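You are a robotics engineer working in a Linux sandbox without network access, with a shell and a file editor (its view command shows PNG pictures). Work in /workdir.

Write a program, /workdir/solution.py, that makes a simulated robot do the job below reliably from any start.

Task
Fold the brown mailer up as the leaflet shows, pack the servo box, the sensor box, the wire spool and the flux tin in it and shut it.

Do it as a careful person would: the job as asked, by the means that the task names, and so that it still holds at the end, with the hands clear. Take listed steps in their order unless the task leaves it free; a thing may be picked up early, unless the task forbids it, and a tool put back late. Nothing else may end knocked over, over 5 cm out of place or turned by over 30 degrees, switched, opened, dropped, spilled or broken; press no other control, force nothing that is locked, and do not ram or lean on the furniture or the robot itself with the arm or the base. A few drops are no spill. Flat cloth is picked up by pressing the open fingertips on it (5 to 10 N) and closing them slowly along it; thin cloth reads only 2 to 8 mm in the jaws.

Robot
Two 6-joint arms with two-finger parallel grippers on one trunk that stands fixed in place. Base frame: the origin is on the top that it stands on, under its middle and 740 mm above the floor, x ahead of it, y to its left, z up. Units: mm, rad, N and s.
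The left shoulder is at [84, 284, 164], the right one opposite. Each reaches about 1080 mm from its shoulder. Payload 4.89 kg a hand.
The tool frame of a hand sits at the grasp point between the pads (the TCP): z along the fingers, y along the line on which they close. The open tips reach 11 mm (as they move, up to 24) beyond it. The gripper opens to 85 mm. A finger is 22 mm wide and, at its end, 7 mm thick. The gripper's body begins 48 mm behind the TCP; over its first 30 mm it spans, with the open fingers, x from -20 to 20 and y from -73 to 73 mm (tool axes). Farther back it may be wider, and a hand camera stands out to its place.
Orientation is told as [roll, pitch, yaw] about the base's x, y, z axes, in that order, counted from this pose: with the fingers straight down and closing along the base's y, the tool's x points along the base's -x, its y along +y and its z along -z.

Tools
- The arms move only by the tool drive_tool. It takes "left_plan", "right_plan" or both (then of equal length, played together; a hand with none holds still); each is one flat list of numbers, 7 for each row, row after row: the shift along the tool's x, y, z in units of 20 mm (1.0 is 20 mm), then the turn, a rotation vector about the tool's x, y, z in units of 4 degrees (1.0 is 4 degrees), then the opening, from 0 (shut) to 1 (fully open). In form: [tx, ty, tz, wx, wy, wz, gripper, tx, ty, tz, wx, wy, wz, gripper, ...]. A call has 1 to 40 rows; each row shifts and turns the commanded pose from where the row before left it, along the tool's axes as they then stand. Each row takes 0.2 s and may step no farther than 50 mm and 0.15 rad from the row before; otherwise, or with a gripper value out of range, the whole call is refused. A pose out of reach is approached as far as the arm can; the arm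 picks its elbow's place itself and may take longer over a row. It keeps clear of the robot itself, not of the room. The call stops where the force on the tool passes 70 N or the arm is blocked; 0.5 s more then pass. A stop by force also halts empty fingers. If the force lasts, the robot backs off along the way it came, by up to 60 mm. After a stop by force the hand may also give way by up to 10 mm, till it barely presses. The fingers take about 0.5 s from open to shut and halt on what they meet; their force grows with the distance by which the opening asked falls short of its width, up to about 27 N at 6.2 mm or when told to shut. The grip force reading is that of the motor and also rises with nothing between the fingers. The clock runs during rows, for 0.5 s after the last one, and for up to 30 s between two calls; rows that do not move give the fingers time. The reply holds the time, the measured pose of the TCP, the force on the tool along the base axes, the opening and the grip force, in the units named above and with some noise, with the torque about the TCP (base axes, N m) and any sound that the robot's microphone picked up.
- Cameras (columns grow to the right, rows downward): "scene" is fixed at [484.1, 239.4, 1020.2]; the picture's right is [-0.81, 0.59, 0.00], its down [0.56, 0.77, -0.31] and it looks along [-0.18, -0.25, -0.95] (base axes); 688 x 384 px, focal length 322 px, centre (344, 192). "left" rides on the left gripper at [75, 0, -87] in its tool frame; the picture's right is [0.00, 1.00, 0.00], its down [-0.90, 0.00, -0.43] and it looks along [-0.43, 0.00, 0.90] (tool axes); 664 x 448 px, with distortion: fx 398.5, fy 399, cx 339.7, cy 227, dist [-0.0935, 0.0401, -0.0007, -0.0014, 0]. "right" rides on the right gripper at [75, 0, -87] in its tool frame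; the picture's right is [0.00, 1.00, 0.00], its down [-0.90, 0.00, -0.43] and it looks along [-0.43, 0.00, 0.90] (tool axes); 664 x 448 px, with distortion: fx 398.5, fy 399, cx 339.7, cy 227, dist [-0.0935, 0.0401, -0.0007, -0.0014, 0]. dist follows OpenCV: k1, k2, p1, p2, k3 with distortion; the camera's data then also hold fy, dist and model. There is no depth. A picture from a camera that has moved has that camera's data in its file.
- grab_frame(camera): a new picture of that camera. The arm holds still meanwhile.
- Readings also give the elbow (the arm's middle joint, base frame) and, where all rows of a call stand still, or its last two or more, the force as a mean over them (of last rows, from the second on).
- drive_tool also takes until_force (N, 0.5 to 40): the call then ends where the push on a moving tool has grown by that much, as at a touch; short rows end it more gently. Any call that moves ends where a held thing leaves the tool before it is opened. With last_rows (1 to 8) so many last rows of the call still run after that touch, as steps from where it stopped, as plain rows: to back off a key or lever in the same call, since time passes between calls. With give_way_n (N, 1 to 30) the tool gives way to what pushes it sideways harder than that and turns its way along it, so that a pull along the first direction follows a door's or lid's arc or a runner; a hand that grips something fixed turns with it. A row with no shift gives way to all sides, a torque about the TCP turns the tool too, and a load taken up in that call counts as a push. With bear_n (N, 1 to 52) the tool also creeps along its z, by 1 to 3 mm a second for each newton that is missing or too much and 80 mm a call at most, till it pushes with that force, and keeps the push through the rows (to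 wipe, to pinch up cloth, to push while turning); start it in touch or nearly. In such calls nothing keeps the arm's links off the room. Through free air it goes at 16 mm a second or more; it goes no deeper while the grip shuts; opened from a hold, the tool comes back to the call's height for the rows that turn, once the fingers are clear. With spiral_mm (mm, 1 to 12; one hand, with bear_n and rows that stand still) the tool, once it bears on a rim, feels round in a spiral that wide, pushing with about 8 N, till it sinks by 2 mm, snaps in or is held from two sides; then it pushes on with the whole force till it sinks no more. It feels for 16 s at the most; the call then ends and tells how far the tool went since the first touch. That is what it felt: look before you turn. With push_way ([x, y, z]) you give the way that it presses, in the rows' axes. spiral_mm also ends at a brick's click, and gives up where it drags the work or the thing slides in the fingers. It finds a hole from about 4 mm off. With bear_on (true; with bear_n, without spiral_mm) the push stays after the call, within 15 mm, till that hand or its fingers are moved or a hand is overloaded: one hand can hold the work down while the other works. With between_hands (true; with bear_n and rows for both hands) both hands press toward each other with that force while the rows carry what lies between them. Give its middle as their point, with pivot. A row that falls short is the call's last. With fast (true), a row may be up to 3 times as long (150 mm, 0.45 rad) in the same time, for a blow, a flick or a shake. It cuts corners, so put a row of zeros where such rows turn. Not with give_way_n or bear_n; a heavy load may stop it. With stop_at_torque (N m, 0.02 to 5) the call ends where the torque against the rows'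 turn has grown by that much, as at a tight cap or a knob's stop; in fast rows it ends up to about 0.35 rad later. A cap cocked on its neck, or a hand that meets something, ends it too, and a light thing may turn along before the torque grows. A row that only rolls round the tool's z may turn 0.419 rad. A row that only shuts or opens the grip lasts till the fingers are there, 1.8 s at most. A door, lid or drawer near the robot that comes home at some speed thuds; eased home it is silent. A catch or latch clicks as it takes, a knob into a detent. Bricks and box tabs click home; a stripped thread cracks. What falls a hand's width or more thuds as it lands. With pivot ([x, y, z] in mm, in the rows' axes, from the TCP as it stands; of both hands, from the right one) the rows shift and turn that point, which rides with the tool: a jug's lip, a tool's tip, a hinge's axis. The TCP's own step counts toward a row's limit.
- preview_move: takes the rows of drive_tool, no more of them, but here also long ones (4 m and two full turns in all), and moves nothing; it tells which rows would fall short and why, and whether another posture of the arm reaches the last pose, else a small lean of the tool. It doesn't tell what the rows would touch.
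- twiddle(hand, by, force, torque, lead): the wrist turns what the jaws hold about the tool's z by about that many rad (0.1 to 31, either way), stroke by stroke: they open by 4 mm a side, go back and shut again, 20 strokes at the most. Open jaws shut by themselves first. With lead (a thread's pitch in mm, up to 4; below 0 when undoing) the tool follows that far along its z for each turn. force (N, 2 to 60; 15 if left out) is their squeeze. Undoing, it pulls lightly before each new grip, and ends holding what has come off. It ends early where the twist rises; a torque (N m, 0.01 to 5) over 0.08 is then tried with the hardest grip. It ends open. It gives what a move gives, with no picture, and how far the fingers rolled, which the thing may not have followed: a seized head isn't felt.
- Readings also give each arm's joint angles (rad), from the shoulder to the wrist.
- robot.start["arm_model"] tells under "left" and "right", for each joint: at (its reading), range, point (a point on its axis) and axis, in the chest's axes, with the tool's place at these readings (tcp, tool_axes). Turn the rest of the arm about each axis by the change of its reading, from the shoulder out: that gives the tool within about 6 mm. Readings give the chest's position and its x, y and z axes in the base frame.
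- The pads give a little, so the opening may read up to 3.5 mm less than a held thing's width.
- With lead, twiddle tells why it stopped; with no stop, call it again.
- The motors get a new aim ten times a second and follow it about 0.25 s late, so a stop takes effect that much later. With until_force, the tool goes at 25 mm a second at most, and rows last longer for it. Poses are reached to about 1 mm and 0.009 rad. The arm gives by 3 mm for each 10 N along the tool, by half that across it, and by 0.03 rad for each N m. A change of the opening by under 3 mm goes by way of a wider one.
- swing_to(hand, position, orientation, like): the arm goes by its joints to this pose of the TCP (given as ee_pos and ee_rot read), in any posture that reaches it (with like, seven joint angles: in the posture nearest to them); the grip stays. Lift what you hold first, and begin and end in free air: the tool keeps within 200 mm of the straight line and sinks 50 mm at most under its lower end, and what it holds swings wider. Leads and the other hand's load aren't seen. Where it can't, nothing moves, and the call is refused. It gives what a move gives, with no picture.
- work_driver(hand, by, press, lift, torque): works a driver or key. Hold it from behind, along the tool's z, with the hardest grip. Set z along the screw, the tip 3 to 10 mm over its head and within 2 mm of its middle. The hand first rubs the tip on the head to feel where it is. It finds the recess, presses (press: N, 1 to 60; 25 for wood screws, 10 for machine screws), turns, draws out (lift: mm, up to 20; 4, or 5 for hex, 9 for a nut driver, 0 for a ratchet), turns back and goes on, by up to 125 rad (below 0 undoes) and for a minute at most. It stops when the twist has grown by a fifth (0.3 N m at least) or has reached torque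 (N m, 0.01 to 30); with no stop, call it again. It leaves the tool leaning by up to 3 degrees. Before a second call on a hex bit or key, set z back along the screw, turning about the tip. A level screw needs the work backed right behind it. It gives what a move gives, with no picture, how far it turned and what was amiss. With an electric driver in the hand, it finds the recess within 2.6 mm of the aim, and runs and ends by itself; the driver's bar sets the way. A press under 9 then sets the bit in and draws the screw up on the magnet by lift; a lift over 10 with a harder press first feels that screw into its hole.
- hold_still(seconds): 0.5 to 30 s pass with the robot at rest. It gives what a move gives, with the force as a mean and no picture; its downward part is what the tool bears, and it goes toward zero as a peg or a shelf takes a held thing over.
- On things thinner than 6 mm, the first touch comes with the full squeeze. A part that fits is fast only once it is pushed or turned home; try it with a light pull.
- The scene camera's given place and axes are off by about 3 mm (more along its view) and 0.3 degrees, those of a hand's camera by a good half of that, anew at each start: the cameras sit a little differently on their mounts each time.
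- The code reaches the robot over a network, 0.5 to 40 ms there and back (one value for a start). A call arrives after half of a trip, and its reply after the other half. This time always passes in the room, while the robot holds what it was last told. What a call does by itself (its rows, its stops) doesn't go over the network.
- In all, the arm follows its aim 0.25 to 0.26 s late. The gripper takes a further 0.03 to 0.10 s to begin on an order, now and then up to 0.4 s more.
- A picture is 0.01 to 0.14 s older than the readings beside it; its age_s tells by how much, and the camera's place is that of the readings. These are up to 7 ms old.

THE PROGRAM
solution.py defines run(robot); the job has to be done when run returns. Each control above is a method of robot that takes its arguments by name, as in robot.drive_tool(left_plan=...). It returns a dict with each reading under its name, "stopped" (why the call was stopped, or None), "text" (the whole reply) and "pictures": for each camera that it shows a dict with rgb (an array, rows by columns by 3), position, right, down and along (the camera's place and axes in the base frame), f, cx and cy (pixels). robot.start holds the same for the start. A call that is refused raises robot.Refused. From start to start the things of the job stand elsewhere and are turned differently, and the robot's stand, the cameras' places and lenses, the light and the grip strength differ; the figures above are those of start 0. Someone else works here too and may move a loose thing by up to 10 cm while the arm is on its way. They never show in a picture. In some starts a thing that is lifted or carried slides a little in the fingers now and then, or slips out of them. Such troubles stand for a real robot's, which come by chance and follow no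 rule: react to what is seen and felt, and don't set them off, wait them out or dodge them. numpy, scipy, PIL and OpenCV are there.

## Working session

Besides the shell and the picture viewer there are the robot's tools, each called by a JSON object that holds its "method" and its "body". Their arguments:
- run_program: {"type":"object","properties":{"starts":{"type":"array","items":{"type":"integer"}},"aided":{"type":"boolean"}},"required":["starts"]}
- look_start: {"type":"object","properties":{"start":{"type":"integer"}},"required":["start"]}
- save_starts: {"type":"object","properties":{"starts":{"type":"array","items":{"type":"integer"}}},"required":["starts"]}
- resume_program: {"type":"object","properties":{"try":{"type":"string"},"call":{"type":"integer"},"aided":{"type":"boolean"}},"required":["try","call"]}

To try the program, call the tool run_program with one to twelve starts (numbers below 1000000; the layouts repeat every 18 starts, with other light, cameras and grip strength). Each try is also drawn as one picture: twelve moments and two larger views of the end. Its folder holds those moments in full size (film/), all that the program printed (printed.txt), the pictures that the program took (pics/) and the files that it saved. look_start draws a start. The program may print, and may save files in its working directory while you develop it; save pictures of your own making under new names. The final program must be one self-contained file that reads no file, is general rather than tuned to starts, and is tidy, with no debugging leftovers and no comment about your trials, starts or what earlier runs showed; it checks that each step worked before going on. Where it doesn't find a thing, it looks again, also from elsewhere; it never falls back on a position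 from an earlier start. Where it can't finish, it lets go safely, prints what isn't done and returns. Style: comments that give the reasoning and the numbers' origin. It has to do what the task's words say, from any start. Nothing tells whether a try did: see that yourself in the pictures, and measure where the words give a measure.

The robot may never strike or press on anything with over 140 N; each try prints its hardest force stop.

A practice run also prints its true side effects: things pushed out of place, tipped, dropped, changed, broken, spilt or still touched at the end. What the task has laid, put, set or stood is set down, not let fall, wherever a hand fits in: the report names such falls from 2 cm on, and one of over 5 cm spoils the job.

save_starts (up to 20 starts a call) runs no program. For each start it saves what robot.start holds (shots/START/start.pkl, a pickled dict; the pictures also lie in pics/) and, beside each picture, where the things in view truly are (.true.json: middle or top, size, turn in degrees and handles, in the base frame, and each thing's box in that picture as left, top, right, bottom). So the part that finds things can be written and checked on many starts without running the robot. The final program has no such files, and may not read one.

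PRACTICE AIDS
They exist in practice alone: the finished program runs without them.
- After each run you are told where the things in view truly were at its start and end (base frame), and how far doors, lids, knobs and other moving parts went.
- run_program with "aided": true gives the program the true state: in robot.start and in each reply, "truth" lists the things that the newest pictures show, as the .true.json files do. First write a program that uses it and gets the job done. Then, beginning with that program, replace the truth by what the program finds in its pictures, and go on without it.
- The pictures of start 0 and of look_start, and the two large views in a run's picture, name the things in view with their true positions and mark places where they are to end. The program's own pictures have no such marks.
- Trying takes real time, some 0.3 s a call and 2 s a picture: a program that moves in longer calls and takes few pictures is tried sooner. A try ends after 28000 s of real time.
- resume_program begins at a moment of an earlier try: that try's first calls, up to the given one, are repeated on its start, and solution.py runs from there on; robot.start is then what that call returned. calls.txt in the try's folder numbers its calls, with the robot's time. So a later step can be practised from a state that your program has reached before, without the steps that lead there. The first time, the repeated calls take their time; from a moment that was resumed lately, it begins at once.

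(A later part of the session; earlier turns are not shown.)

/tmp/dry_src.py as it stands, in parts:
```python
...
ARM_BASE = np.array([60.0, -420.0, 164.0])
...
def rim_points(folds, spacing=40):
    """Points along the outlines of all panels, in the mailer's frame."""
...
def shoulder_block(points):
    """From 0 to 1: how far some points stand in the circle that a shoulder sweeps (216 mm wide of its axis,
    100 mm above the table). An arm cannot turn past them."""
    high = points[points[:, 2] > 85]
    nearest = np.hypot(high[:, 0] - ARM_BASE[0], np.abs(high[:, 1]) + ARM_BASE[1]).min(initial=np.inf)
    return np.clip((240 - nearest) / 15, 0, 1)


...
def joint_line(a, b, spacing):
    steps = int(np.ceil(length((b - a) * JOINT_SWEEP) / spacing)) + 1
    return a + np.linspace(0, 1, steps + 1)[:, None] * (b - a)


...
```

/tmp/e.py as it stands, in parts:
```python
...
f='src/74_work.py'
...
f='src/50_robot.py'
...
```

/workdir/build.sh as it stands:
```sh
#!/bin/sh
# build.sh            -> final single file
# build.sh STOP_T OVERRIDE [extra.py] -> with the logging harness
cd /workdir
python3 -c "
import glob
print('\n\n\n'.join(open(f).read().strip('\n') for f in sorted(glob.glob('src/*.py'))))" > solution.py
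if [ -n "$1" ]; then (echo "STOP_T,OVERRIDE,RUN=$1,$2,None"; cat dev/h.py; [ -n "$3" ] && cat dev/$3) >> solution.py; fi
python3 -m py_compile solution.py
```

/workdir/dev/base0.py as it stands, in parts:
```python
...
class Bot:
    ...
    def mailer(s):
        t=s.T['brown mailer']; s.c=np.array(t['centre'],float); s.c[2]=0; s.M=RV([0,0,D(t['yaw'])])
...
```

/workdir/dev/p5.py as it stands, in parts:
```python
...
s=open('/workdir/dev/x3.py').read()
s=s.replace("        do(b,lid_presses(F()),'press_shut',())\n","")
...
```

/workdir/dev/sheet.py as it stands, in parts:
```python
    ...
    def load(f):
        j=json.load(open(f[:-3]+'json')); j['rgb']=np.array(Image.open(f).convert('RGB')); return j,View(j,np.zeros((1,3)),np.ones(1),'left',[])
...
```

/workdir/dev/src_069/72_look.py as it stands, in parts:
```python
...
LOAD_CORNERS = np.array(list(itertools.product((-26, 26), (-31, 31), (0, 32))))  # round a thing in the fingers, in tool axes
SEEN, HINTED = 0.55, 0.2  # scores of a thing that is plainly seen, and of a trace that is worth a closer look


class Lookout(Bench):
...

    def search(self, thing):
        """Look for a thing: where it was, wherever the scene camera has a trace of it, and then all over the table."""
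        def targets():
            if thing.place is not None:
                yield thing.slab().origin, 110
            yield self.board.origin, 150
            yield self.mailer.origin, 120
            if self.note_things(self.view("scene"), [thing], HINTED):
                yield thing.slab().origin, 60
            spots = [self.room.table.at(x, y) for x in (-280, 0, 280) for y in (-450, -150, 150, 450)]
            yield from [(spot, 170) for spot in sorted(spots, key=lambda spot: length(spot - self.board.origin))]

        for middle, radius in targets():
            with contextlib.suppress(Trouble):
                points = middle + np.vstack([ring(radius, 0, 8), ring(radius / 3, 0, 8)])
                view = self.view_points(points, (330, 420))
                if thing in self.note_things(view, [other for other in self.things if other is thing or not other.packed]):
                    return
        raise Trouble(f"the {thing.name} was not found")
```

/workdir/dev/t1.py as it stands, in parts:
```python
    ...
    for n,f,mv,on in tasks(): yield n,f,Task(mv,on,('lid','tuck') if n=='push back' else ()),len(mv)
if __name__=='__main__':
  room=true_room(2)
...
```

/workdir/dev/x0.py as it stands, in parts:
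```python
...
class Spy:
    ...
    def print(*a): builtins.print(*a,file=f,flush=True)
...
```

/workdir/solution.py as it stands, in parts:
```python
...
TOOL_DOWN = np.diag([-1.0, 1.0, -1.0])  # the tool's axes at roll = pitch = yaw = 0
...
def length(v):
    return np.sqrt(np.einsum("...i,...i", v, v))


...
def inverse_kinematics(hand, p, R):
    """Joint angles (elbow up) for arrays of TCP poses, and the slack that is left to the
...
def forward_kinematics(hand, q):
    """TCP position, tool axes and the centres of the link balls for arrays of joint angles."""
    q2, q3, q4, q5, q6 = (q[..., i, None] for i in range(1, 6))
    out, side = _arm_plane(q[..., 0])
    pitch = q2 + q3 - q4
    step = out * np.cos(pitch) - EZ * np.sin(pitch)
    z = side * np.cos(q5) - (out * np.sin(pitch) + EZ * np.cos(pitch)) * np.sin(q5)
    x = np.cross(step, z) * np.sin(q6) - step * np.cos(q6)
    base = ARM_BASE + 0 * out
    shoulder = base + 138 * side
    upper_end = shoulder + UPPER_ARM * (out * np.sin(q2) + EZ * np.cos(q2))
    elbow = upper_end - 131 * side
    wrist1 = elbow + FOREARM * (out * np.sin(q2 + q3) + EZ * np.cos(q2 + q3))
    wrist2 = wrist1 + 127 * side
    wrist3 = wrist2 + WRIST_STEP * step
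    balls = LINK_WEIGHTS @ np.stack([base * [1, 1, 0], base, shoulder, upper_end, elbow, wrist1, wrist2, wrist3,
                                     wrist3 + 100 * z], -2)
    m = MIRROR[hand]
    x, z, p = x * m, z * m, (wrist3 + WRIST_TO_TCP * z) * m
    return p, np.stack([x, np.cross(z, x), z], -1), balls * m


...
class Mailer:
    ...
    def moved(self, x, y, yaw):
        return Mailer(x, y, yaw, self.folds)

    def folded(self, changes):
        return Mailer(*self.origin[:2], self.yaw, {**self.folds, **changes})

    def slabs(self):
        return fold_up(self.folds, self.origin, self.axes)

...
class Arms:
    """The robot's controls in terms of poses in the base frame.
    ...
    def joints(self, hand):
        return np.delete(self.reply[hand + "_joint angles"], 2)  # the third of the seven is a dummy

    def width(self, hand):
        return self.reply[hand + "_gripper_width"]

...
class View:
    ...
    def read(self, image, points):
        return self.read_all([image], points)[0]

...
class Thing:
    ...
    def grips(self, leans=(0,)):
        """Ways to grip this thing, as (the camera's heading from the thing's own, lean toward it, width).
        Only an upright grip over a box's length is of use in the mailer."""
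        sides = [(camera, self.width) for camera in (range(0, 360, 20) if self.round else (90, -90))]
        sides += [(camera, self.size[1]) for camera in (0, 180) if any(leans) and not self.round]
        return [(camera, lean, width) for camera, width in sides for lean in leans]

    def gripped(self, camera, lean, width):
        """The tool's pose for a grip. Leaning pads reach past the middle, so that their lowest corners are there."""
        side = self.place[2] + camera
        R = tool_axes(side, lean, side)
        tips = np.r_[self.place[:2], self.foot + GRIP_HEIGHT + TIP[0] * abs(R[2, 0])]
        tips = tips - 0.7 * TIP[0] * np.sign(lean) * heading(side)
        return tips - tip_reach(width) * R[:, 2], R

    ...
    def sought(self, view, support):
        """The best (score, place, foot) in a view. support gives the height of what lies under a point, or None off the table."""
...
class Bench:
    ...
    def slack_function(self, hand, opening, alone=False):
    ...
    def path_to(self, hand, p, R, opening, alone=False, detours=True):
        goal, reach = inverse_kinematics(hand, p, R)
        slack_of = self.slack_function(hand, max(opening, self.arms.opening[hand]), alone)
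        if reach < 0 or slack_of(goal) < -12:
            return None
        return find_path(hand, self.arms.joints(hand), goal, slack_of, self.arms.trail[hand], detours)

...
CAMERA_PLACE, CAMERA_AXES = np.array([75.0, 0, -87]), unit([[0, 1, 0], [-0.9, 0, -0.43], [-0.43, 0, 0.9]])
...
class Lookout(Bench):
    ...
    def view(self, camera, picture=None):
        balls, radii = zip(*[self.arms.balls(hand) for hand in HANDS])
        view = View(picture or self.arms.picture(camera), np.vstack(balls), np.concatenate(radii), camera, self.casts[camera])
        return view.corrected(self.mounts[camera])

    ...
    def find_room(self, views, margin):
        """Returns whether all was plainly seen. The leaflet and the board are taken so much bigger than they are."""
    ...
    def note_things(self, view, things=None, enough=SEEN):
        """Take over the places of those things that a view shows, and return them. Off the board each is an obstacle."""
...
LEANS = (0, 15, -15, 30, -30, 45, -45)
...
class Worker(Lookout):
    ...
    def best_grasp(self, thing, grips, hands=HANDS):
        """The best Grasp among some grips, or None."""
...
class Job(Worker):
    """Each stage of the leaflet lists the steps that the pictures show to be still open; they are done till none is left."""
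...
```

```bash
cd /workdir && sed -n 125,192p src/40_plan.py; cat > /tmp/b.py <<'EOF'
import glob,json,time,sys
exec(open(sys.argv[1] if len(sys.argv)>1 else '/workdir/solution.py').read())
from PIL import Image
d='/workdir/runs/070_start152/pics/'
def pic(n):
    j=json.load(open(d+n+'.json')); j['rgb']=np.array(Image.open(d+n+'.png').convert('RGB')); return j
def pose_of(n):
    j=pic(n); A=np.array([j[k] for k in('right','down','along')]); R=A.T@np.linalg.inv(CAMERA_AXES).T
    u,_,vt=np.linalg.svd(R); R=u@vt
    return np.array(j['position'])-R@CAMERA_PLACE,R
class Rb: start={}
def put(hand,n,w=36):
    p,R=pose_of(n); q=inverse_kinematics(hand,p,R)[0]
    Rb.start.update({hand+'_ee_pos':p,hand+'_ee_rot':Rotation.from_matrix(R@TOOL_DOWN.T).as_euler('xyz'),hand+'_joint angles':np.insert(q,2,0),hand+'_gripper_width':w})
put('left','000_left',85);put('right','000_right',85)
job=Job(Rb)
names=[f.split('/')[-1][:-4] for f in sorted(glob.glob(d+'0[01]?_*.png')) if int(f.split('/')[-1][:3])<=13]
views=[]
for n in names:
    cam=n[4:]
    if cam!='scene': put(cam,n,85)
    views.append(job.view(cam,pic(n)))
print(names,job.find_room(views,0),job.board.origin,job.leaflet.origin,job.room.turn_range)
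for v in views: job.note_things(v)
print([t.place for t in job.things])
F={k:90.0 for k in job.mailer.folds}; F.update({'lid':-22.,'tuck':34.,('wing',1):0.,('wing',-1):0.})
job.mailer=job.mailer.moved(301,-169,149).folded(F)
print(job.mailer.place,{k:s.origin.round() for k,s in job.mailer.slabs().items() if k in('lid','back')})
if __name__=='__main__':
  for rn in ('748_right','886_right'):
    put('left','707_left');put('right',rn); job.arms=Arms(Rb)
    t=job.things[0]
    print(rn,job.arms.joints('right').round(2),job.slack_function('right',36)(job.arms.joints('right')))
    for g in t.grips(LEANS):
        G=job.best_grasp(t,[g])
        if G:
            p,R=t.gripped(*g); a=p-100*R[:,2]; q,reach=inverse_kinematics('right',a,R); t0=time.time()
            print(g,round(G.merit,1),G.hand,q.round(2),round(float(reach),2),job.slack_function('right',G.opening)(q).round(1),job.path_to('right',a,R,G.opening) is not None,round(time.time()-t0,1))
EOF
timeout 200 python3 /tmp/b.py
```

```text
        """Random postures above and beside the straight way."""
        rng, (start, goal) = self.rng, self.ends
        p, R, _ = forward_kinematics(self.hand, start + rng.uniform(-0.3, 1.3, (count, 1)).clip(0, 1) * (goal - start))
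        p = p + rng.normal(size=(count, 3)) * 60 * spread + EZ * rng.uniform(0, 200, (count, 1))
        R = Rotation.from_rotvec(rng.normal(size=(count, 3)) * 0.15 * spread).as_matrix() @ R
        q, reach = inverse_kinematics(self.hand, p, R)
        return q[reach > 0]

    def by_stopovers(self):
        """A lazy road map: the shortest chain of stopovers is tried, and its blocked legs are struck out."""
        q = self.near_postures(120, 1.0)
        nodes, tried = np.vstack([self.ends, q[self.slack_of(q) > 5]]), set()
        cost = length((nodes[:, None] - nodes) * JOINT_SWEEP) + 60
        for _ in range(120):
            before = dijkstra(cost, indices=1, return_predecessors=True)[1]
            if before[0] < 0:
                break
            chain = [0]
            while chain[-1] != 1:
                chain.append(before[chain[-1]])
            for i, j in zip(chain, chain[1:]):
                if (i, j) not in tried and not self.clear(nodes[i], nodes[j]):
                    cost[i, j] = cost[j, i] = 0
                    break
                tried.add((i, j))
            else:
                return list(nodes[chain])
        return None

    def by_trees(self, trail):
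        """A tree of paths grows from each end toward random postures, till the two can be joined. Out of
        a tight corner the way back is often the only one, so the first tree begins with the arm's trail."""
        def nearest(tree, q):
            distances = length((q[:, None] - np.array([path[-1] for path in tree])) * JOINT_SWEEP)
            return [tree[i] for i in distances.argmin(1)], distances.min(1)

        trees = [[self.ends[0]]], [[self.ends[1]]]
        for q in reversed(trail):
            if self.clear(trees[0][-1][-1], q):
                trees[0].append(trees[0][-1] + [q])
        wider = np.array([0.7, 0, 0, 0, 0, 1.5])
        bounds = self.ends.min(0) - wider, self.ends.max(0) + wider
        for side in (0, 1) * 25:
            aims = np.vstack([self.near_postures(20, 2.0), any_postures(self.rng, 25, *bounds)])
            paths, distances = nearest(trees[side], aims)
            tips = np.array([path[-1] for path in paths])
            lines = tips[:, None] + np.arange(1, 21)[:, None] * ((aims - tips) * 14 / distances[:, None])[:, None]
            steps = np.cumprod(self.free(lines), axis=1).sum(1)
            grown = [path + [line[count - 2]] for path, line, count in zip(paths, lines, steps) if count > 3]
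            trees[side].extend(grown)
            others, distances = nearest(trees[1 - side], np.array([path[-1] for path in grown]).reshape(-1, 6))
            for i in np.argsort(distances)[:8]:
                if self.clear(grown[i][-1], others[i][-1]):
                    return self.straightened((grown[i] + others[i][::-1])[::1 - 2 * side])
        return None

    def straightened(self, path):
        if len(path) < 3:
            return path
        last = next((k for k in range(len(path) - 1, 1, -1) if self.clear(path[0], path[k])), 1)
        return path[:1] + self.straightened(path[last:])


def find_path(hand, start, goal, slack_of, trail, detours=True):
    route = Route(hand, start, goal, slack_of)
    if route.clear(start, goal):
        return [start, goal]
    return (route.by_stopovers() or route.by_trees(trail)) if detours else None
['000_left', '000_right', '000_scene', '005_right', '009_right', '012_left', '013_scene'] True [ 410. -550.    4.] [298.98428379 -59.1490564    0.        ] {'left': (np.float64(-inf), np.float64(inf)), 'right': (np.float64(-inf), np.float64(inf))}
[array([ 396.46790148, -622.07636948,   28.2       ]), array([ 431.76815683, -480.47422992,   16.8       ]), array([ 478.10500506, -585.46895967,    0.        ]), array([ 350.79602043, -519.32025233,    0.        ])]
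[ 301. -169.  149.] {'back': array([ 272., -217.,  -55.]), 'lid': array([ 294., -181.,  -47.])}
748_right [2.11 0.1  2.09 2.41 1.71 0.54] 21.12609194533121
(90, 0, 52) -1.5 right [-0.89 -0.15  2.28  2.13  1.57  0.19] 0.49 10.1 True 0.6
(90, 15, 52) -2.5 right [-0.83 -0.29  2.49  2.45  1.63  0.24] 0.28 7.6 True 0.7
(90, 30, 52) -6.9 right [-0.73 -0.33  2.7   2.87  1.74  0.3 ] 0.07 1.5 True 0.5
(-90, -15, 52) -5.5 right [-0.83 -0.29  2.49  2.45  1.63 -2.9 ] 0.06 6.0 True 0.5
(-90, -30, 52) -6.9 right [-0.73 -0.33  2.7   2.87  1.74 -2.84] 0.07 1.5 True 0.4
(0, 0, np.float64(36.0)) -2.0 right [-0.89 -0.15  2.28  2.13  1.57  1.76] 0.49 10.1 True 0.5
(0, 15, np.float64(36.0)) -6.9 right [-0.68 -0.02  2.16  2.03  1.81  1.98] 0.62 -1.0 True 0.4
(0, -15, np.float64(36.0)) -5.1 right [-1.14 -0.25  2.37  2.11  1.31  1.51] 0.4 8.9 True 0.5
(0, -30, np.float64(36.0)) -8.3 right [-1.41 -0.27  2.44  1.99  1.08  1.19] 0.34 0.5 True 0.6
(0, -45, np.float64(36.0)) -5.4 right [-1.63 -0.17  2.46  1.81  0.92  0.86] 0.32 31.6 True 0.6
(180, 0, np.float64(36.0)) -2.0 right [-0.89 -0.15  2.28  2.13  1.57 -1.38] 0.49 10.1 True 0.5
(180, 15, np.float64(36.0)) -5.2 right [-1.14 -0.25  2.37  2.11  1.31 -1.63] 0.4 8.9 True 0.5
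(180, -15, np.float64(36.0)) -7.0 right [-0.68 -0.02  2.16  2.03  1.81 -1.16] 0.62 -1.0 True 0.5
(180, 30, np.float64(36.0)) -8.3 right [-1.41 -0.27  2.44  1.99  1.08 -1.95] 0.34 0.5 True 0.5
(180, 45, np.float64(36.0)) -5.4 right [-1.63 -0.17  2.46  1.81  0.92 -2.28] 0.32 31.6 True 0.6
886_right [-0.08 -0.41  2.09  1.72  2.   -0.09] 22.88363364128523
(90, 0, 52) 0.9 right [-0.89 -0.15  2.28  2.13  1.57  0.19] 0.49 10.1 True 0.0
(90, 15, 52) -0.0 right [-0.83 -0.29  2.49  2.45  1.63  0.24] 0.28 7.6 True 0.0
(90, 30, 52) -4.6 right [-0.73 -0.33  2.7   2.87  1.74  0.3 ] 0.07 1.5 True 0.0
(-90, -15, 52) -3.1 right [-0.83 -0.29  2.49  2.45  1.63 -2.9 ] 0.06 6.0 True 0.0
(-90, -30, 52) -4.7 right [-0.73 -0.33  2.7   2.87  1.74 -2.84] 0.07 1.5 True 0.0
(0, 0, np.float64(36.0)) 0.4 right [-0.89 -0.15  2.28  2.13  1.57  1.76] 0.49 10.1 True 0.0
(0, 15, np.float64(36.0)) -4.6 right [-0.68 -0.02  2.16  2.03  1.81  1.98] 0.62 -1.0 True 0.0
(0, -15, np.float64(36.0)) -2.7 right [-1.14 -0.25  2.37  2.11  1.31  1.51] 0.4 8.9 True 0.0
(0, -30, np.float64(36.0)) -5.8 right [-1.41 -0.27  2.44  1.99  1.08  1.19] 0.34 0.5 True 0.0
(0, -45, np.float64(36.0)) -2.9 right [-1.63 -0.17  2.46  1.81  0.92  0.86] 0.32 31.6 True 0.0
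(180, 0, np.float64(36.0)) 0.5 right [-0.89 -0.15  2.28  2.13  1.57 -1.38] 0.49 10.1 True 0.0
(180, 15, np.float64(36.0)) -2.7 right [-1.14 -0.25  2.37  2.11  1.31 -1.63] 0.4 8.9 True 0.0
(180, -15, np.float64(36.0)) -4.6 right [-0.68 -0.02  2.16  2.03  1.81 -1.16] 0.62 -1.0 True 0.0
(180, 30, np.float64(36.0)) -5.8 right [-1.41 -0.27  2.44  1.99  1.08 -1.95] 0.34 0.5 True 0.0
(180, 45, np.float64(36.0)) -3.0 right [-1.63 -0.17  2.46  1.81  0.92 -2.28] 0.32 31.6 True 0.0
```

```bash
cd /workdir && grep -n "^FLAT\|^PANELS" -A3 src/30_mailer.py | head -20; sed -i "s|F={k:90.0 for k in job.mailer.folds}|F={k:90.0 for k in list(job.mailer.folds)[1:]}|" /tmp/b.py && sed -i 's|for g in t.grips(LEANS):|print([(k,slab_gap([s],*job.room.pose_slack("right",t.gripped(90,0,52)[0]+100*EZ,t.gripped(90,0,52)[1],72)[2:]).round()) for k,s in standing(job.mailer.slabs()).items()])\n    for g in t.grips():|' /tmp/b.py && timeout 200 python3 /tmp/b.py; grep -n "shoulder_block" -B12 -A8 src/6*.py src/7*.py | head -120
```

```text
87:PANELS = _panels()
88:FLAT = {name: 0.0 for name in PANELS}
89-
90-
91-def fold_up(folds, origin=np.zeros(3), axes=np.eye(3)):
['000_left', '000_right', '000_scene', '005_right', '009_right', '012_left', '013_scene'] True [ 410. -550.    4.] [298.98428379 -59.1490564    0.        ] {'left': (np.float64(-inf), np.float64(inf)), 'right': (np.float64(-inf), np.float64(inf))}
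[array([ 396.46790148, -622.07636948,   28.2       ]), array([ 431.76815683, -480.47422992,   16.8       ]), array([ 478.10500506, -585.46895967,    0.        ]), array([ 350.79602043, -519.32025233,    0.        ])]
[ 301. -169.  149.] {'back': array([ 272., -217.,  -55.]), 'lid': array([ 294., -181.,  -47.])}
748_right [2.11 0.1  2.09 2.41 1.71 0.54] 21.12609194533121
[('front', np.float64(196.0)), ('back', np.float64(97.0)), ('lid', np.float64(22.0)), ('tuck', np.float64(22.0)), (('front ear', 1), np.float64(136.0)), (('back ear', 1), np.float64(77.0)), (('wing', 1), np.float64(28.0)), (('outer', 1), np.float64(76.0)), (('top', 1), np.float64(99.0)), (('inner', 1), np.float64(72.0)), (('front ear', -1), np.float64(157.0)), (('back ear', -1), np.float64(105.0)), (('wing', -1), np.float64(63.0)), (('outer', -1), np.float64(106.0)), (('top', -1), np.float64(99.0)), (('inner', -1), np.float64(100.0))]
(90, 0, 52) -1.5 right [-0.89 -0.15  2.28  2.13  1.57  0.19] 0.49 10.1 True 0.6
886_right [-0.08 -0.41  2.09  1.72  2.   -0.09] 22.88363364128523
[('front', np.float64(196.0)), ('back', np.float64(97.0)), ('lid', np.float64(22.0)), ('tuck', np.float64(22.0)), (('front ear', 1), np.float64(136.0)), (('back ear', 1), np.float64(77.0)), (('wing', 1), np.float64(28.0)), (('outer', 1), np.float64(76.0)), (('top', 1), np.float64(99.0)), (('inner', 1), np.float64(72.0)), (('front ear', -1), np.float64(157.0)), (('back ear', -1), np.float64(105.0)), (('wing', -1), np.float64(63.0)), (('outer', -1), np.float64(106.0)), (('top', -1), np.float64(99.0)), (('inner', -1), np.float64(100.0))]
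(90, 0, 52) 0.9 right [-0.89 -0.15  2.28  2.13  1.57  0.19] 0.49 10.1 True 0.0
src/60_moves.py-600-            if best and rough <= best[0] + 1:
src/60_moves.py-601-                break
src/60_moves.py-602-            slack, balls, radii = check(hand, move, self.rims)
src/60_moves.py-603-            merit = comfort(slack) - cost
src/60_moves.py-604-            if hold and slack > 0:
src/60_moves.py-605-                hold_slack, hold_balls, hold_radii = check(OTHER[hand], hold, self.swept)
src/60_moves.py-606-                gaps = np.r_[ball_gap(balls, radii, hold_balls[-1], hold_radii),
src/60_moves.py-607-                             ball_gap(balls[-1], radii, hold_balls, hold_radii)]
src/60_moves.py-608-                merit += comfort(hold_slack) + comfort(gaps.min() - HANDS_GAP - room.caution)
src/60_moves.py-609-            if np.isfinite(merit) and (best is None or merit > best[0]):
src/60_moves.py-610-                best = float(merit), hand, move, hold
src/60_moves.py-611-        haul = 0 if self.fetch_from is None else max(length(mailer.origin - self.fetch_from) - 450, 0)
src/60_moves.py:612:        return best and (best[0] - 8 * shoulder_block(rims) - haul / 30, *best[1:])
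src/60_moves.py-613-
src/60_moves.py-614-    def _options(self, room, mailer, hand, holding):
src/60_moves.py-615-        """The most promising (rough merit, cost, hand, move, hold) for one working hand."""
src/60_moves.py-616-        work, holds = self.work, self.holds
src/60_moves.py-617-        merit, work_balls, radii = work.sift(room, mailer, hand, np.ones(len(work.moves), bool))
src/60_moves.py-618-        if not self.held:
src/60_moves.py-619-            return [(m, work.costs[i], hand, work.moves[i], None) for i, m in enumerate(merit) if np.isfinite(m)]
src/60_moves.py-620-        fitting = (self.pair_slack[np.isfinite(merit)] > 0).any(0)
```

```bash
cd /workdir && cat > /tmp/c.py <<'EOF'
__name__='x'
exec(open('/tmp/b.py').read())
put('left','707_left');put('right','886_right'); job.arms=Arms(Rb)
t=job.things[0]; M=job.mailer
p,R=t.gripped(90,0,52); a=p-100*R[:,2]; q,reach=inverse_kinematics('right',a,R)
print(ARM_BASE)
for lid in (-15,-22,-28,-35):
  for tuck in (10,34):
    job.mailer=M.folded({'lid':float(lid),'tuck':float(tuck)})
    G=job.best_grasp(t,t.grips())
    rims=job.mailer.origin+rim_points(job.mailer.folds)@job.mailer.axes.T
    t0=time.time()
    print(lid,tuck,G and round(G.merit,1),round(shoulder_block(rims),2),job.slack_function('right',72)(joint_line(job.arms.joints('right'),q,70)).round(),job.path_to('right',a,R,72) is not None,round(time.time()-t0,1))
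for n in '743 748 766 769 772 775 779 782 785 788 791 794 797 801 804 807 813 816 883 886'.split():
    print(n,inverse_kinematics('right',*pose_of(n+'_right'))[0].round(2))
EOF
timeout 200 python3 /tmp/c.py; sed -n 828,842p runs/070_start152/calls.txt | tr '\n' ';'; sed -n 575,600p src/60_moves.py; grep -n "def comfort" -A6 src/*.py; grep -n "def roominess" -A8 src/*.py; sed -n '/def best/,$p' src/65_places.py
```

```text
['000_left', '000_right', '000_scene', '005_right', '009_right', '012_left', '013_scene'] True [ 410. -550.    4.] [298.98428379 -59.1490564    0.        ] {'left': (np.float64(-inf), np.float64(inf)), 'right': (np.float64(-inf), np.float64(inf))}
[array([ 396.46790148, -622.07636948,   28.2       ]), array([ 431.76815683, -480.47422992,   16.8       ]), array([ 478.10500506, -585.46895967,    0.        ]), array([ 350.79602043, -519.32025233,    0.        ])]
[ 301. -169.  149.] {'back': array([ 272., -217.,  -55.]), 'lid': array([ 294., -181.,  -47.])}
[  60. -420.  164.]
-15 10 0.9 0.0 [37. 31. 24. 18. 16. 15. 14. 14. 14. 17. 19. 22.] True 0.0
-15 34 0.9 0.0 [37. 30. 23. 18. 16. 15. 14. 14. 14. 17. 20. 23.] True 0.0
-22 10 0.9 0.56 [23. 15.  9.  6.  3.  0. -1. -1. -0.  2.  4.  7.] False 2.0
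-22 34 0.9 0.0 [23. 15.  9.  6.  4.  2.  1.  1.  1.  2.  7. 10.] True 0.0
-28 10 0.9 1.0 [  9.   2.  -1.  -5. -10. -14. -16. -15. -14. -13. -10.  -7.] False 2.2
-28 34 0.9 0.58 [  9.   2.  -1.  -4.  -6.  -8.  -9.  -9. -10. -10.  -6.  -0.] False 2.0
-35 10 None 1.0 [ -4.  -8. -13. -20. -27. -31. -33. -33. -33. -31. -29. -26.] False 0.0
-35 34 -3.2 1.0 [ -4.  -8. -12. -15. -17. -19. -21. -20. -21. -22. -22. -14.] False 0.0
743 [ 2.29 -0.25  1.91  1.81  1.98 -0.35]
748 [2.11 0.1  2.09 2.41 1.71 0.54]
766 [ 0.39 -0.44  1.92  1.48  1.57  2.49]
769 [ 0.02 -0.34  2.16  1.81  2.18  1.59]
772 [ 0.03 -0.22  2.28  2.03  2.18  1.61]
775 [ 0.04 -0.44  1.98  1.41  1.34  1.07]
779 [ 0.04 -0.51  2.29  1.75  2.18  1.62]
782 [ 0.09 -0.24  1.97  1.86  1.85  1.12]
785 [ 0.34 -0.57  2.09  1.17  1.85 -2.23]
788 [ 0.21 -0.49  2.    1.51  1.57 -1.36]
791 [ 0.19 -0.16  2.24  2.68  1.68  0.15]
794 [ 0.28 -0.17  1.94  2.    1.35 -0.75]
797 [ 1.1  -0.47  2.01  1.28  1.4  -2.59]
801 [ 0.9  -0.12  1.74  1.45  1.37  0.88]
804 [ 0.98 -0.04  1.85  2.11  1.54 -0.07]
807 [ 1.99 -0.29  2.05  2.07  1.54 -0.1 ]
813 [ 1.32  0.09  1.65  1.83  1.27 -1.28]
816 [ 1.18  0.43  1.24  1.87  1.32 -0.89]
883 [-0.01 -0.35  2.17  1.83  2.18  1.56]
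886 [-0.08 -0.41  2.09  1.72  2.   -0.09]
828 1270.0 s grab_frame;829 1270.2 s preview_move;830 1276.4 s drive_tool;831 1276.4 s grab_frame;832 1276.6 s preview_move;833 1280.5 s drive_tool;834 1280.6 s grab_frame;835 1285.2 s preview_move;836 1286.7 s drive_tool;837 1287.0 s preview_move;838 1291.5 s drive_tool;839 1291.5 s grab_frame;840 1291.7 s preview_move;841 1294.3 s drive_tool;842 1294.3 s grab_frame;        """The best (merit, hand, move, hold) with the mailer standing so, or None. A hand that
        is already holding the mailer is gladly left where it is."""
        if not self.work or (self.held and not self.holds):
            return None
        rims = mailer.origin + self.swept @ mailer.axes.T
        if room.card_slack(rims) < -8 or (self.sequel and not self.sequel.staff(room, mailer)):
            return None
        options = [option for hand in hands for option in self._options(room, mailer, hand, holding)]
        options.sort(key=lambda option: -option[0])
        best, checked = None, {}

        def check(hand, move, rims):
            if (hand, move) not in checked:
                p, R = move.entry
                if move.clamps:
                    last = move.p[-1:], move.R[-1:]
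                    p, R = (np.concatenate(a) for a in zip((p, R), tilted(*last, self.tilt), last))
                slack, q, balls, radii = room.pose_slack(hand, *mailer.to_base(p, R), move.opening)
                links = mailer.from_base(balls[:, -len(LINK_RADII):])
                slack = np.minimum(slack, ball_gap(links, LINK_RADII, rims, np.zeros(rims.shape[-2])))
                unbroken = np.abs(np.diff(q, axis=0)).max() < 2  # no joint may wrap round its stop
                checked[hand, move] = (slack.min() if unbroken else -1), balls, radii
            return checked[hand, move]

        for rough, cost, hand, move, hold in options[:30]:
            if best and rough <= best[0] + 1:
src/60_moves.py:637:def comfort(slack):
src/60_moves.py-638-    """A merit for slack: none of it rules a way out, more than 15 mm brings nothing more."""
src/60_moves.py-639-    return np.where(slack > 0, np.minimum(slack - 15, 0) / 3, -np.inf)
src/60_moves.py-640-
src/60_moves.py-641-
src/60_moves.py-642-
src/65_places.py:7:def roominess(room, place):
src/65_places.py-8-    """A merit for keeping the mailer away from the table's edges, and from the mast and the arms' feet,
src/65_places.py-9-    where little can be done with it."""
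src/65_places.py-10-    feet = np.hypot(place[0] - ARM_BASE[0], abs(place[1]) + ARM_BASE[1])
src/65_places.py-11-    return np.minimum([feet - 310, length(place[:2]) - 250, 2 * (room.on_table(place * [1, 1, 0]) - 150)], 0).sum() / 35
src/65_places.py-12-
src/65_places.py-13-
src/65_places.py-14-class Places:
src/65_places.py-15-    """The places on a grid round the present one to which the mailer can be slid over the table."""
    def best(self, merit_at, good_enough, tries=150):
        """The (merit, hand, grip, chain of places) that leads to a place of high merit, or None.
        Places are sampled, near ones first, and later more and more around the best so far."""
        rng, best, untried = np.random.default_rng(0), None, np.isfinite(self.costs)
        for attempt in range(4 * tries):
            if not untried.any() or (best and (best[0] > good_enough or attempt > tries)):
                break
            weights = untried / (self.costs + 100) ** 2
            if best and attempt % 2:
                offsets = self.places - self.places[best[1]]
                offsets[:, 2] = wrap(offsets[:, 2])
                weights = untried / (length(offsets * SWEEP) + 20) ** 6
            i = rng.choice(len(weights), p=weights / weights.sum())
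            untried[i] = False
            merit = merit_at(self.places[i]) - self.costs[i] / 500
            if np.isfinite(merit) and (best is None or merit > best[0]):
                best = merit, i
        if best is None:
            return None
        hand, grip, graph = self.ways[best[1]]
        return best[0], hand, grip, self._chain(graph, best[1])

    def _chain(self, graph, goal):
        """Between two places a rim may cut a corner. Such legs are made dear, till the cheapest chain has no new ones."""
        checked = set()
        for _ in range(60):
            before, chain = dijkstra(graph, False, self.start, return_predecessors=True)[1], [goal]
            while chain[0] != self.start:
                chain.insert(0, before[chain[0]])
            legs = {leg if graph[leg] else leg[::-1] for leg in zip(chain, chain[1:])} - checked
            for a, b in legs:
                way = self.places[b] - self.places[a]
                passed = placed(self.places[a] + np.linspace(0, [*way[:2], wrap(way[2])], 7), self.outline)[0]
                graph[a, b] += max(WIDE_BERTH - self.room.card_slack(passed).min(), 0) ** 2
            if not legs:
                break
            checked |= legs
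        return self.places[chain]
```

```bash
cd /workdir && cat > /tmp/d.py <<'EOF'
import glob,json,time,sys
src=open('/tmp/b.py').read().replace('start152','start153')
exec(src[:src.index("F={k")])
fs=sorted([f.split('/')[-1][:-4] for f in glob.glob(d+'*.png')],key=lambda f:int(f.split('_')[0]))
from PIL import ImageDraw
T=[]
for n in fs:
    k=int(n.split('_')[0])
    if 600<k<900 and 'scene' not in n:
        h=n.split('_')[1]; p,R=pose_of(n)
        print(n,p.round(),inverse_kinematics(h,p,R)[0].round(2))
        im=Image.open(d+n+'.png').convert('RGB').resize((220,148)); ImageDraw.Draw(im).text((2,2),n,fill='yellow'); T.append(im)
S=Image.new('RGB',(220*7,148*((len(T)+6)//7)))
for i,a in enumerate(T): S.paste(a,(220*(i%7),148*(i//7)))
S.save('/tmp/a.png')
EOF
timeout 100 python3 /tmp/d.py; grep -n "^LEANS\|^MOST_MISHAPS\|^Grasp" src/*.py; grep -n "^class Trouble" -A26 src/*.py
```

```text
['000_left', '000_right', '000_scene', '003_right', '007_right', '011_right', '012_scene'] True [ 80. 230.   4.] [ -98.25105446 -104.85542967    0.        ] {'left': (np.float64(-inf), np.float64(inf)), 'right': (np.float64(-inf), np.float64(inf))}
[array([145.78078857, 195.03130271, 101.4       ]), array([ 19.71533651, 270.10635741,  91.2       ]), array([136.03246556, 283.6388234 ,   0.        ]), array([ 31.42358991, 185.08498789,   0.        ])]
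608_left [283. 117. 336.] [ 0.27 -0.41  1.95  1.42  1.15 -0.28]
612_right [125.  91. 268.] [ 0.91 -0.17  2.11  2.2   1.02 -1.11]
617_left [266. -83. 151.] [ 0.93  0.2   1.87  2.07  1.57 -1.68]
634_right [ 22. 127. 351.] [ 1.36 -0.07  1.74  1.97  1.51 -0.2 ]
639_left [313. -26. 336.] [ 0.84  0.28  1.23  1.08  1.66 -1.77]
642_right [ 74. 139. 309.] [ 1.15 -0.05  1.85  2.06  1.22  0.67]
645_right [ -8. 114. 344.] [ 1.41 -0.15  1.88  2.17  1.5   1.43]
656_left [293. 156. 344.] [ 0.22 -0.44  1.92  1.39  1.27 -1.88]
659_right [124.  92. 268.] [ 0.91 -0.17  2.11  2.2   1.01 -1.11]
662_right [ 72. 120. 344.] [ 1.13 -0.12  1.81  1.95  1.22  0.65]
666_left [292. 160. 344.] [ 0.21 -0.45  1.93  1.38  1.27 -1.9 ]
669_right [123.  93. 269.] [ 0.91 -0.16  2.11  2.2   1.01 -1.11]
674_left [249. -22. 151.] [ 0.89  0.05  2.04  2.1   1.58 -2.  ]
691_right [ 22. 127. 350.] [ 1.36 -0.07  1.74  1.97  1.5  -0.2 ]
701_left [228. 214. 344.] [-0.02 -0.81  2.07  1.26  1.26 -1.59]
704_right [ 22. 145. 312.] [ 1.37 -0.02  1.78  2.08  1.51 -0.19]
707_right [ 59.  93. 295.] [ 1.24 -0.19  2.04  2.26  1.43  1.27]
710_right [ 72. 119. 342.] [ 1.13 -0.12  1.82  1.96  1.21  0.65]
714_left [226. 220. 344.] [-0.05 -0.83  2.07  1.23  1.26 -1.63]
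717_right [  0. 131. 308.] [ 1.4  -0.09  1.92  2.26  1.5   1.42]
720_right [ 22. 126. 349.] [ 1.36 -0.08  1.75  1.98  1.51 -0.2 ]
731_left [226. 219. 345.] [-0.04 -0.82  2.07  1.24  1.26 -1.62]
734_right [ -0. 129. 308.] [ 1.4  -0.09  1.93  2.27  1.49  1.41]
739_left [281.  40. 153.] [ 0.74 -0.05  2.14  2.09  1.57  1.51]
756_left [177. 236. 343.] [ 0.21 -0.55  1.92  0.94  1.48  1.76]
760_right [ 138. -166.  337.] [ 0.9  -0.87  2.24  1.78  1.72 -1.23]
763_right [127.  91. 267.] [ 0.91 -0.16  2.11  2.19  1.01 -1.12]
766_right [ 72. 120. 343.] [ 1.13 -0.12  1.81  1.96  1.21  0.65]
771_right [ 23. 243. 133.] [ 1.41  0.39  1.76  2.41  1.53 -0.18]
802_right [ 24. 240. 136.] [ 1.4   0.38  1.77  2.41  1.52 -0.18]
805_right [232. -10. 263.] [ 0.99  0.1   1.64  1.37  1.8  -2.1 ]
808_right [111. 159. 307.] [ 1.09  0.01  1.79  2.05  1.21 -2.52]
811_right [ 74. 118. 343.] [ 1.13 -0.12  1.82  1.95  1.21  0.65]
814_right [ 25. 241. 135.] [ 1.4   0.38  1.77  2.41  1.52 -0.18]
832_right [ 77. 229. 135.] [ 1.24  0.39  1.71  2.19  1.33 -1.22]
835_right [ 60. 242. 135.] [1.37 0.47 1.54 2.01 1.57 0.46]
846_right [ 230. -108.  141.] [ 0.7  -0.3   2.39  2.16  1.59  0.18]
857_right [ 230. -110.  141.] [ 0.69 -0.31  2.4   2.15  1.58  0.18]
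860_right [108. 129. 346.] [ 1.16 -0.12  1.84  2.13  1.4   1.2 ]
865_right [132. 258. 136.] [ 1.25  0.43  1.7   2.38  1.53 -0.14]
883_right [263. 323. 125.] [ 1.08  0.63  1.39  2.23  1.41 -0.65]
886_right [261. 344. 127.] [ 1.14  0.78  1.05  1.82  1.57 -0.61]
897_right [188. -77. 141.] [ 0.86 -0.26  2.36  2.16  1.59 -1.23]
src/74_work.py:7:LEANS = (0, 15, -15, 30, -30, 45, -45)
src/74_work.py:8:Grasp = collections.namedtuple("Grasp", "merit hand grip opening")
src/10_math.py:35:class Trouble(Exception):
src/10_math.py-36-    """A step cannot be done, or did not work."""
src/10_math.py-37-    caution = 0.0  # by how much the gaps to the robot's own parts are to grow for the next try
src/10_math.py-38-
src/10_math.py-39-
src/10_math.py-40-class Cramped(Trouble):
src/10_math.py-41-    """The robot will not bring an arm so close to its own parts."""
src/10_math.py-42-    caution = 5.0
src/10_math.py-43-
src/10_math.py-44-
src/10_math.py-45-class NoWay(Trouble):
src/10_math.py-46-    """No way was found that keeps all the due gaps."""
src/10_math.py-47-    caution = -4.0
src/10_math.py-48-
src/10_math.py-49-
src/10_math.py-50-class Surprise(Trouble):
src/10_math.py-51-    """Something is not where it was when a step was planned."""
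src/10_math.py-52-
src/10_math.py-53-
src/10_math.py-54-class Lost(Trouble):
src/10_math.py-55-    """The pictures do not show the mailer where it should be."""
src/10_math.py-56-
src/10_math.py-57-
src/10_math.py-58-def unit(v):
src/10_math.py-59-    v = np.asarray(v, float)
src/10_math.py-60-    return v / np.linalg.norm(v, axis=-1, keepdims=True)
src/10_math.py-61-
```

View /tmp/a.png

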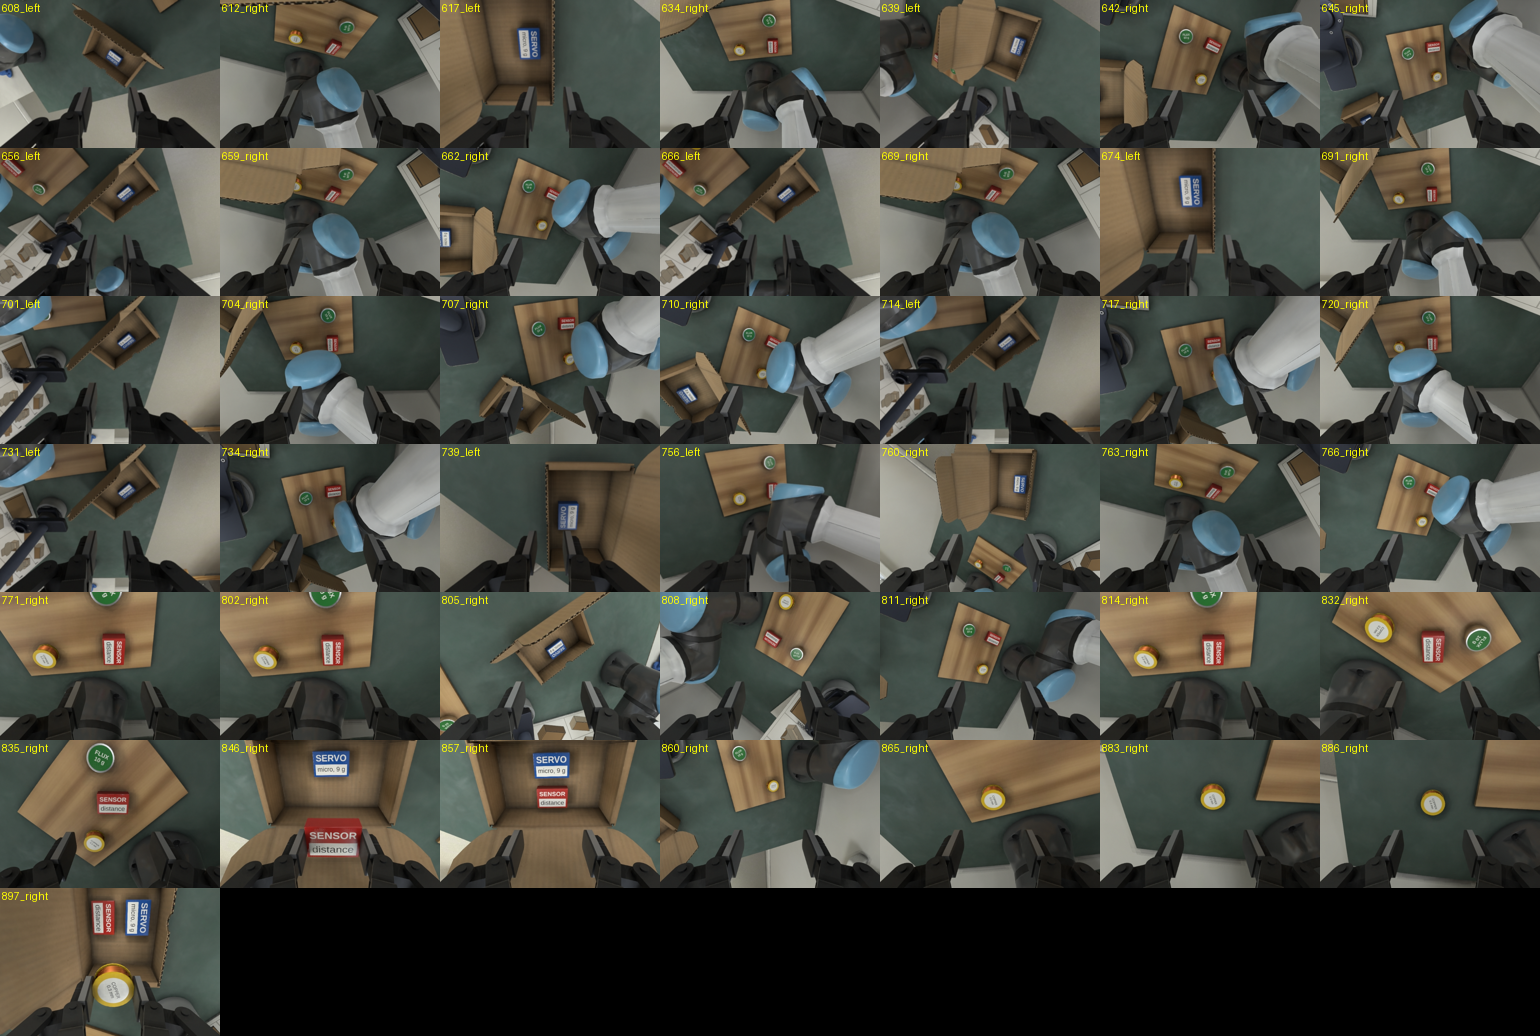

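```bash
cd /workdir && python3 - <<'EOF'
f='src/72_look.py'; s=open(f).read()
def sub(a,b):
    global s
    assert s.count(a)==1,a
    s=s.replace(a,b)
sub('''and of a trace that is worth a closer look
''','''and of a trace that is worth a closer look
GLIMPSED = 0.35  # at a slant the thin rim beyond a box's label does not show, and half of its marks lie on that rim
''')
sub('''    def search(self, thing):
''','''    def still_there(self, thing, view):
        """A view too poor to find a thing in can yet confirm that it lies where it was last seen."""
        if thing.place is None or thing.lifted:
            return False
        score, place, _ = thing.sought(view, self.support)
        return score > GLIMPSED and length((place - thing.place)[:2]) < 10

    def search(self, thing):
''')
sub('''                if thing in self.note_things(view, [other for other in self.things if other is thing or not other.packed]):
''','''                found = self.note_things(view, [other for other in self.things if other is thing or not other.packed])
                if thing in found or self.still_there(thing, view):
''')
open(f,'w').write(s)
EOF
./build.sh && diff dev/solution_069.py solution.py; cat > /tmp/e2.py <<'EOF'
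__name__='x'
exec(open('/tmp/b.py').read())
t=job.things[0]
for n in ('769','772','779','785','824'):
    put('left','707_left');put('right',n+'_right'); job.arms=Arms(Rb)
    v=job.view('right',pic(n+'_right')); m=copy.copy(t); m.place=t.place+[30,0,0]
    print(n,job.still_there(t,v),job.still_there(m,v))
EOF
timeout 60 python3 /tmp/e2.py | tail -5; cp solution.py dev/solution_071.py
```

```text
2318a2319
> GLIMPSED = 0.35  # at a slant the thin rim beyond a box's label does not show, and half of its marks lie on that rim
2574a2576,2582
>     def still_there(self, thing, view):
>         """A view too poor to find a thing in can yet confirm that it lies where it was last seen."""
>         if thing.place is None or thing.lifted:
>             return False
>         score, place, _ = thing.sought(view, self.support)
>         return score > GLIMPSED and length((place - thing.place)[:2]) < 10
> 
2591c2599,2600
<                 if thing in self.note_things(view, [other for other in self.things if other is thing or not other.packed]):
---
>                 found = self.note_things(view, [other for other in self.things if other is thing or not other.packed])
>                 if thing in found or self.still_there(thing, view):
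769 True False
772 True False
779 True False
785 False False
824 True False
```

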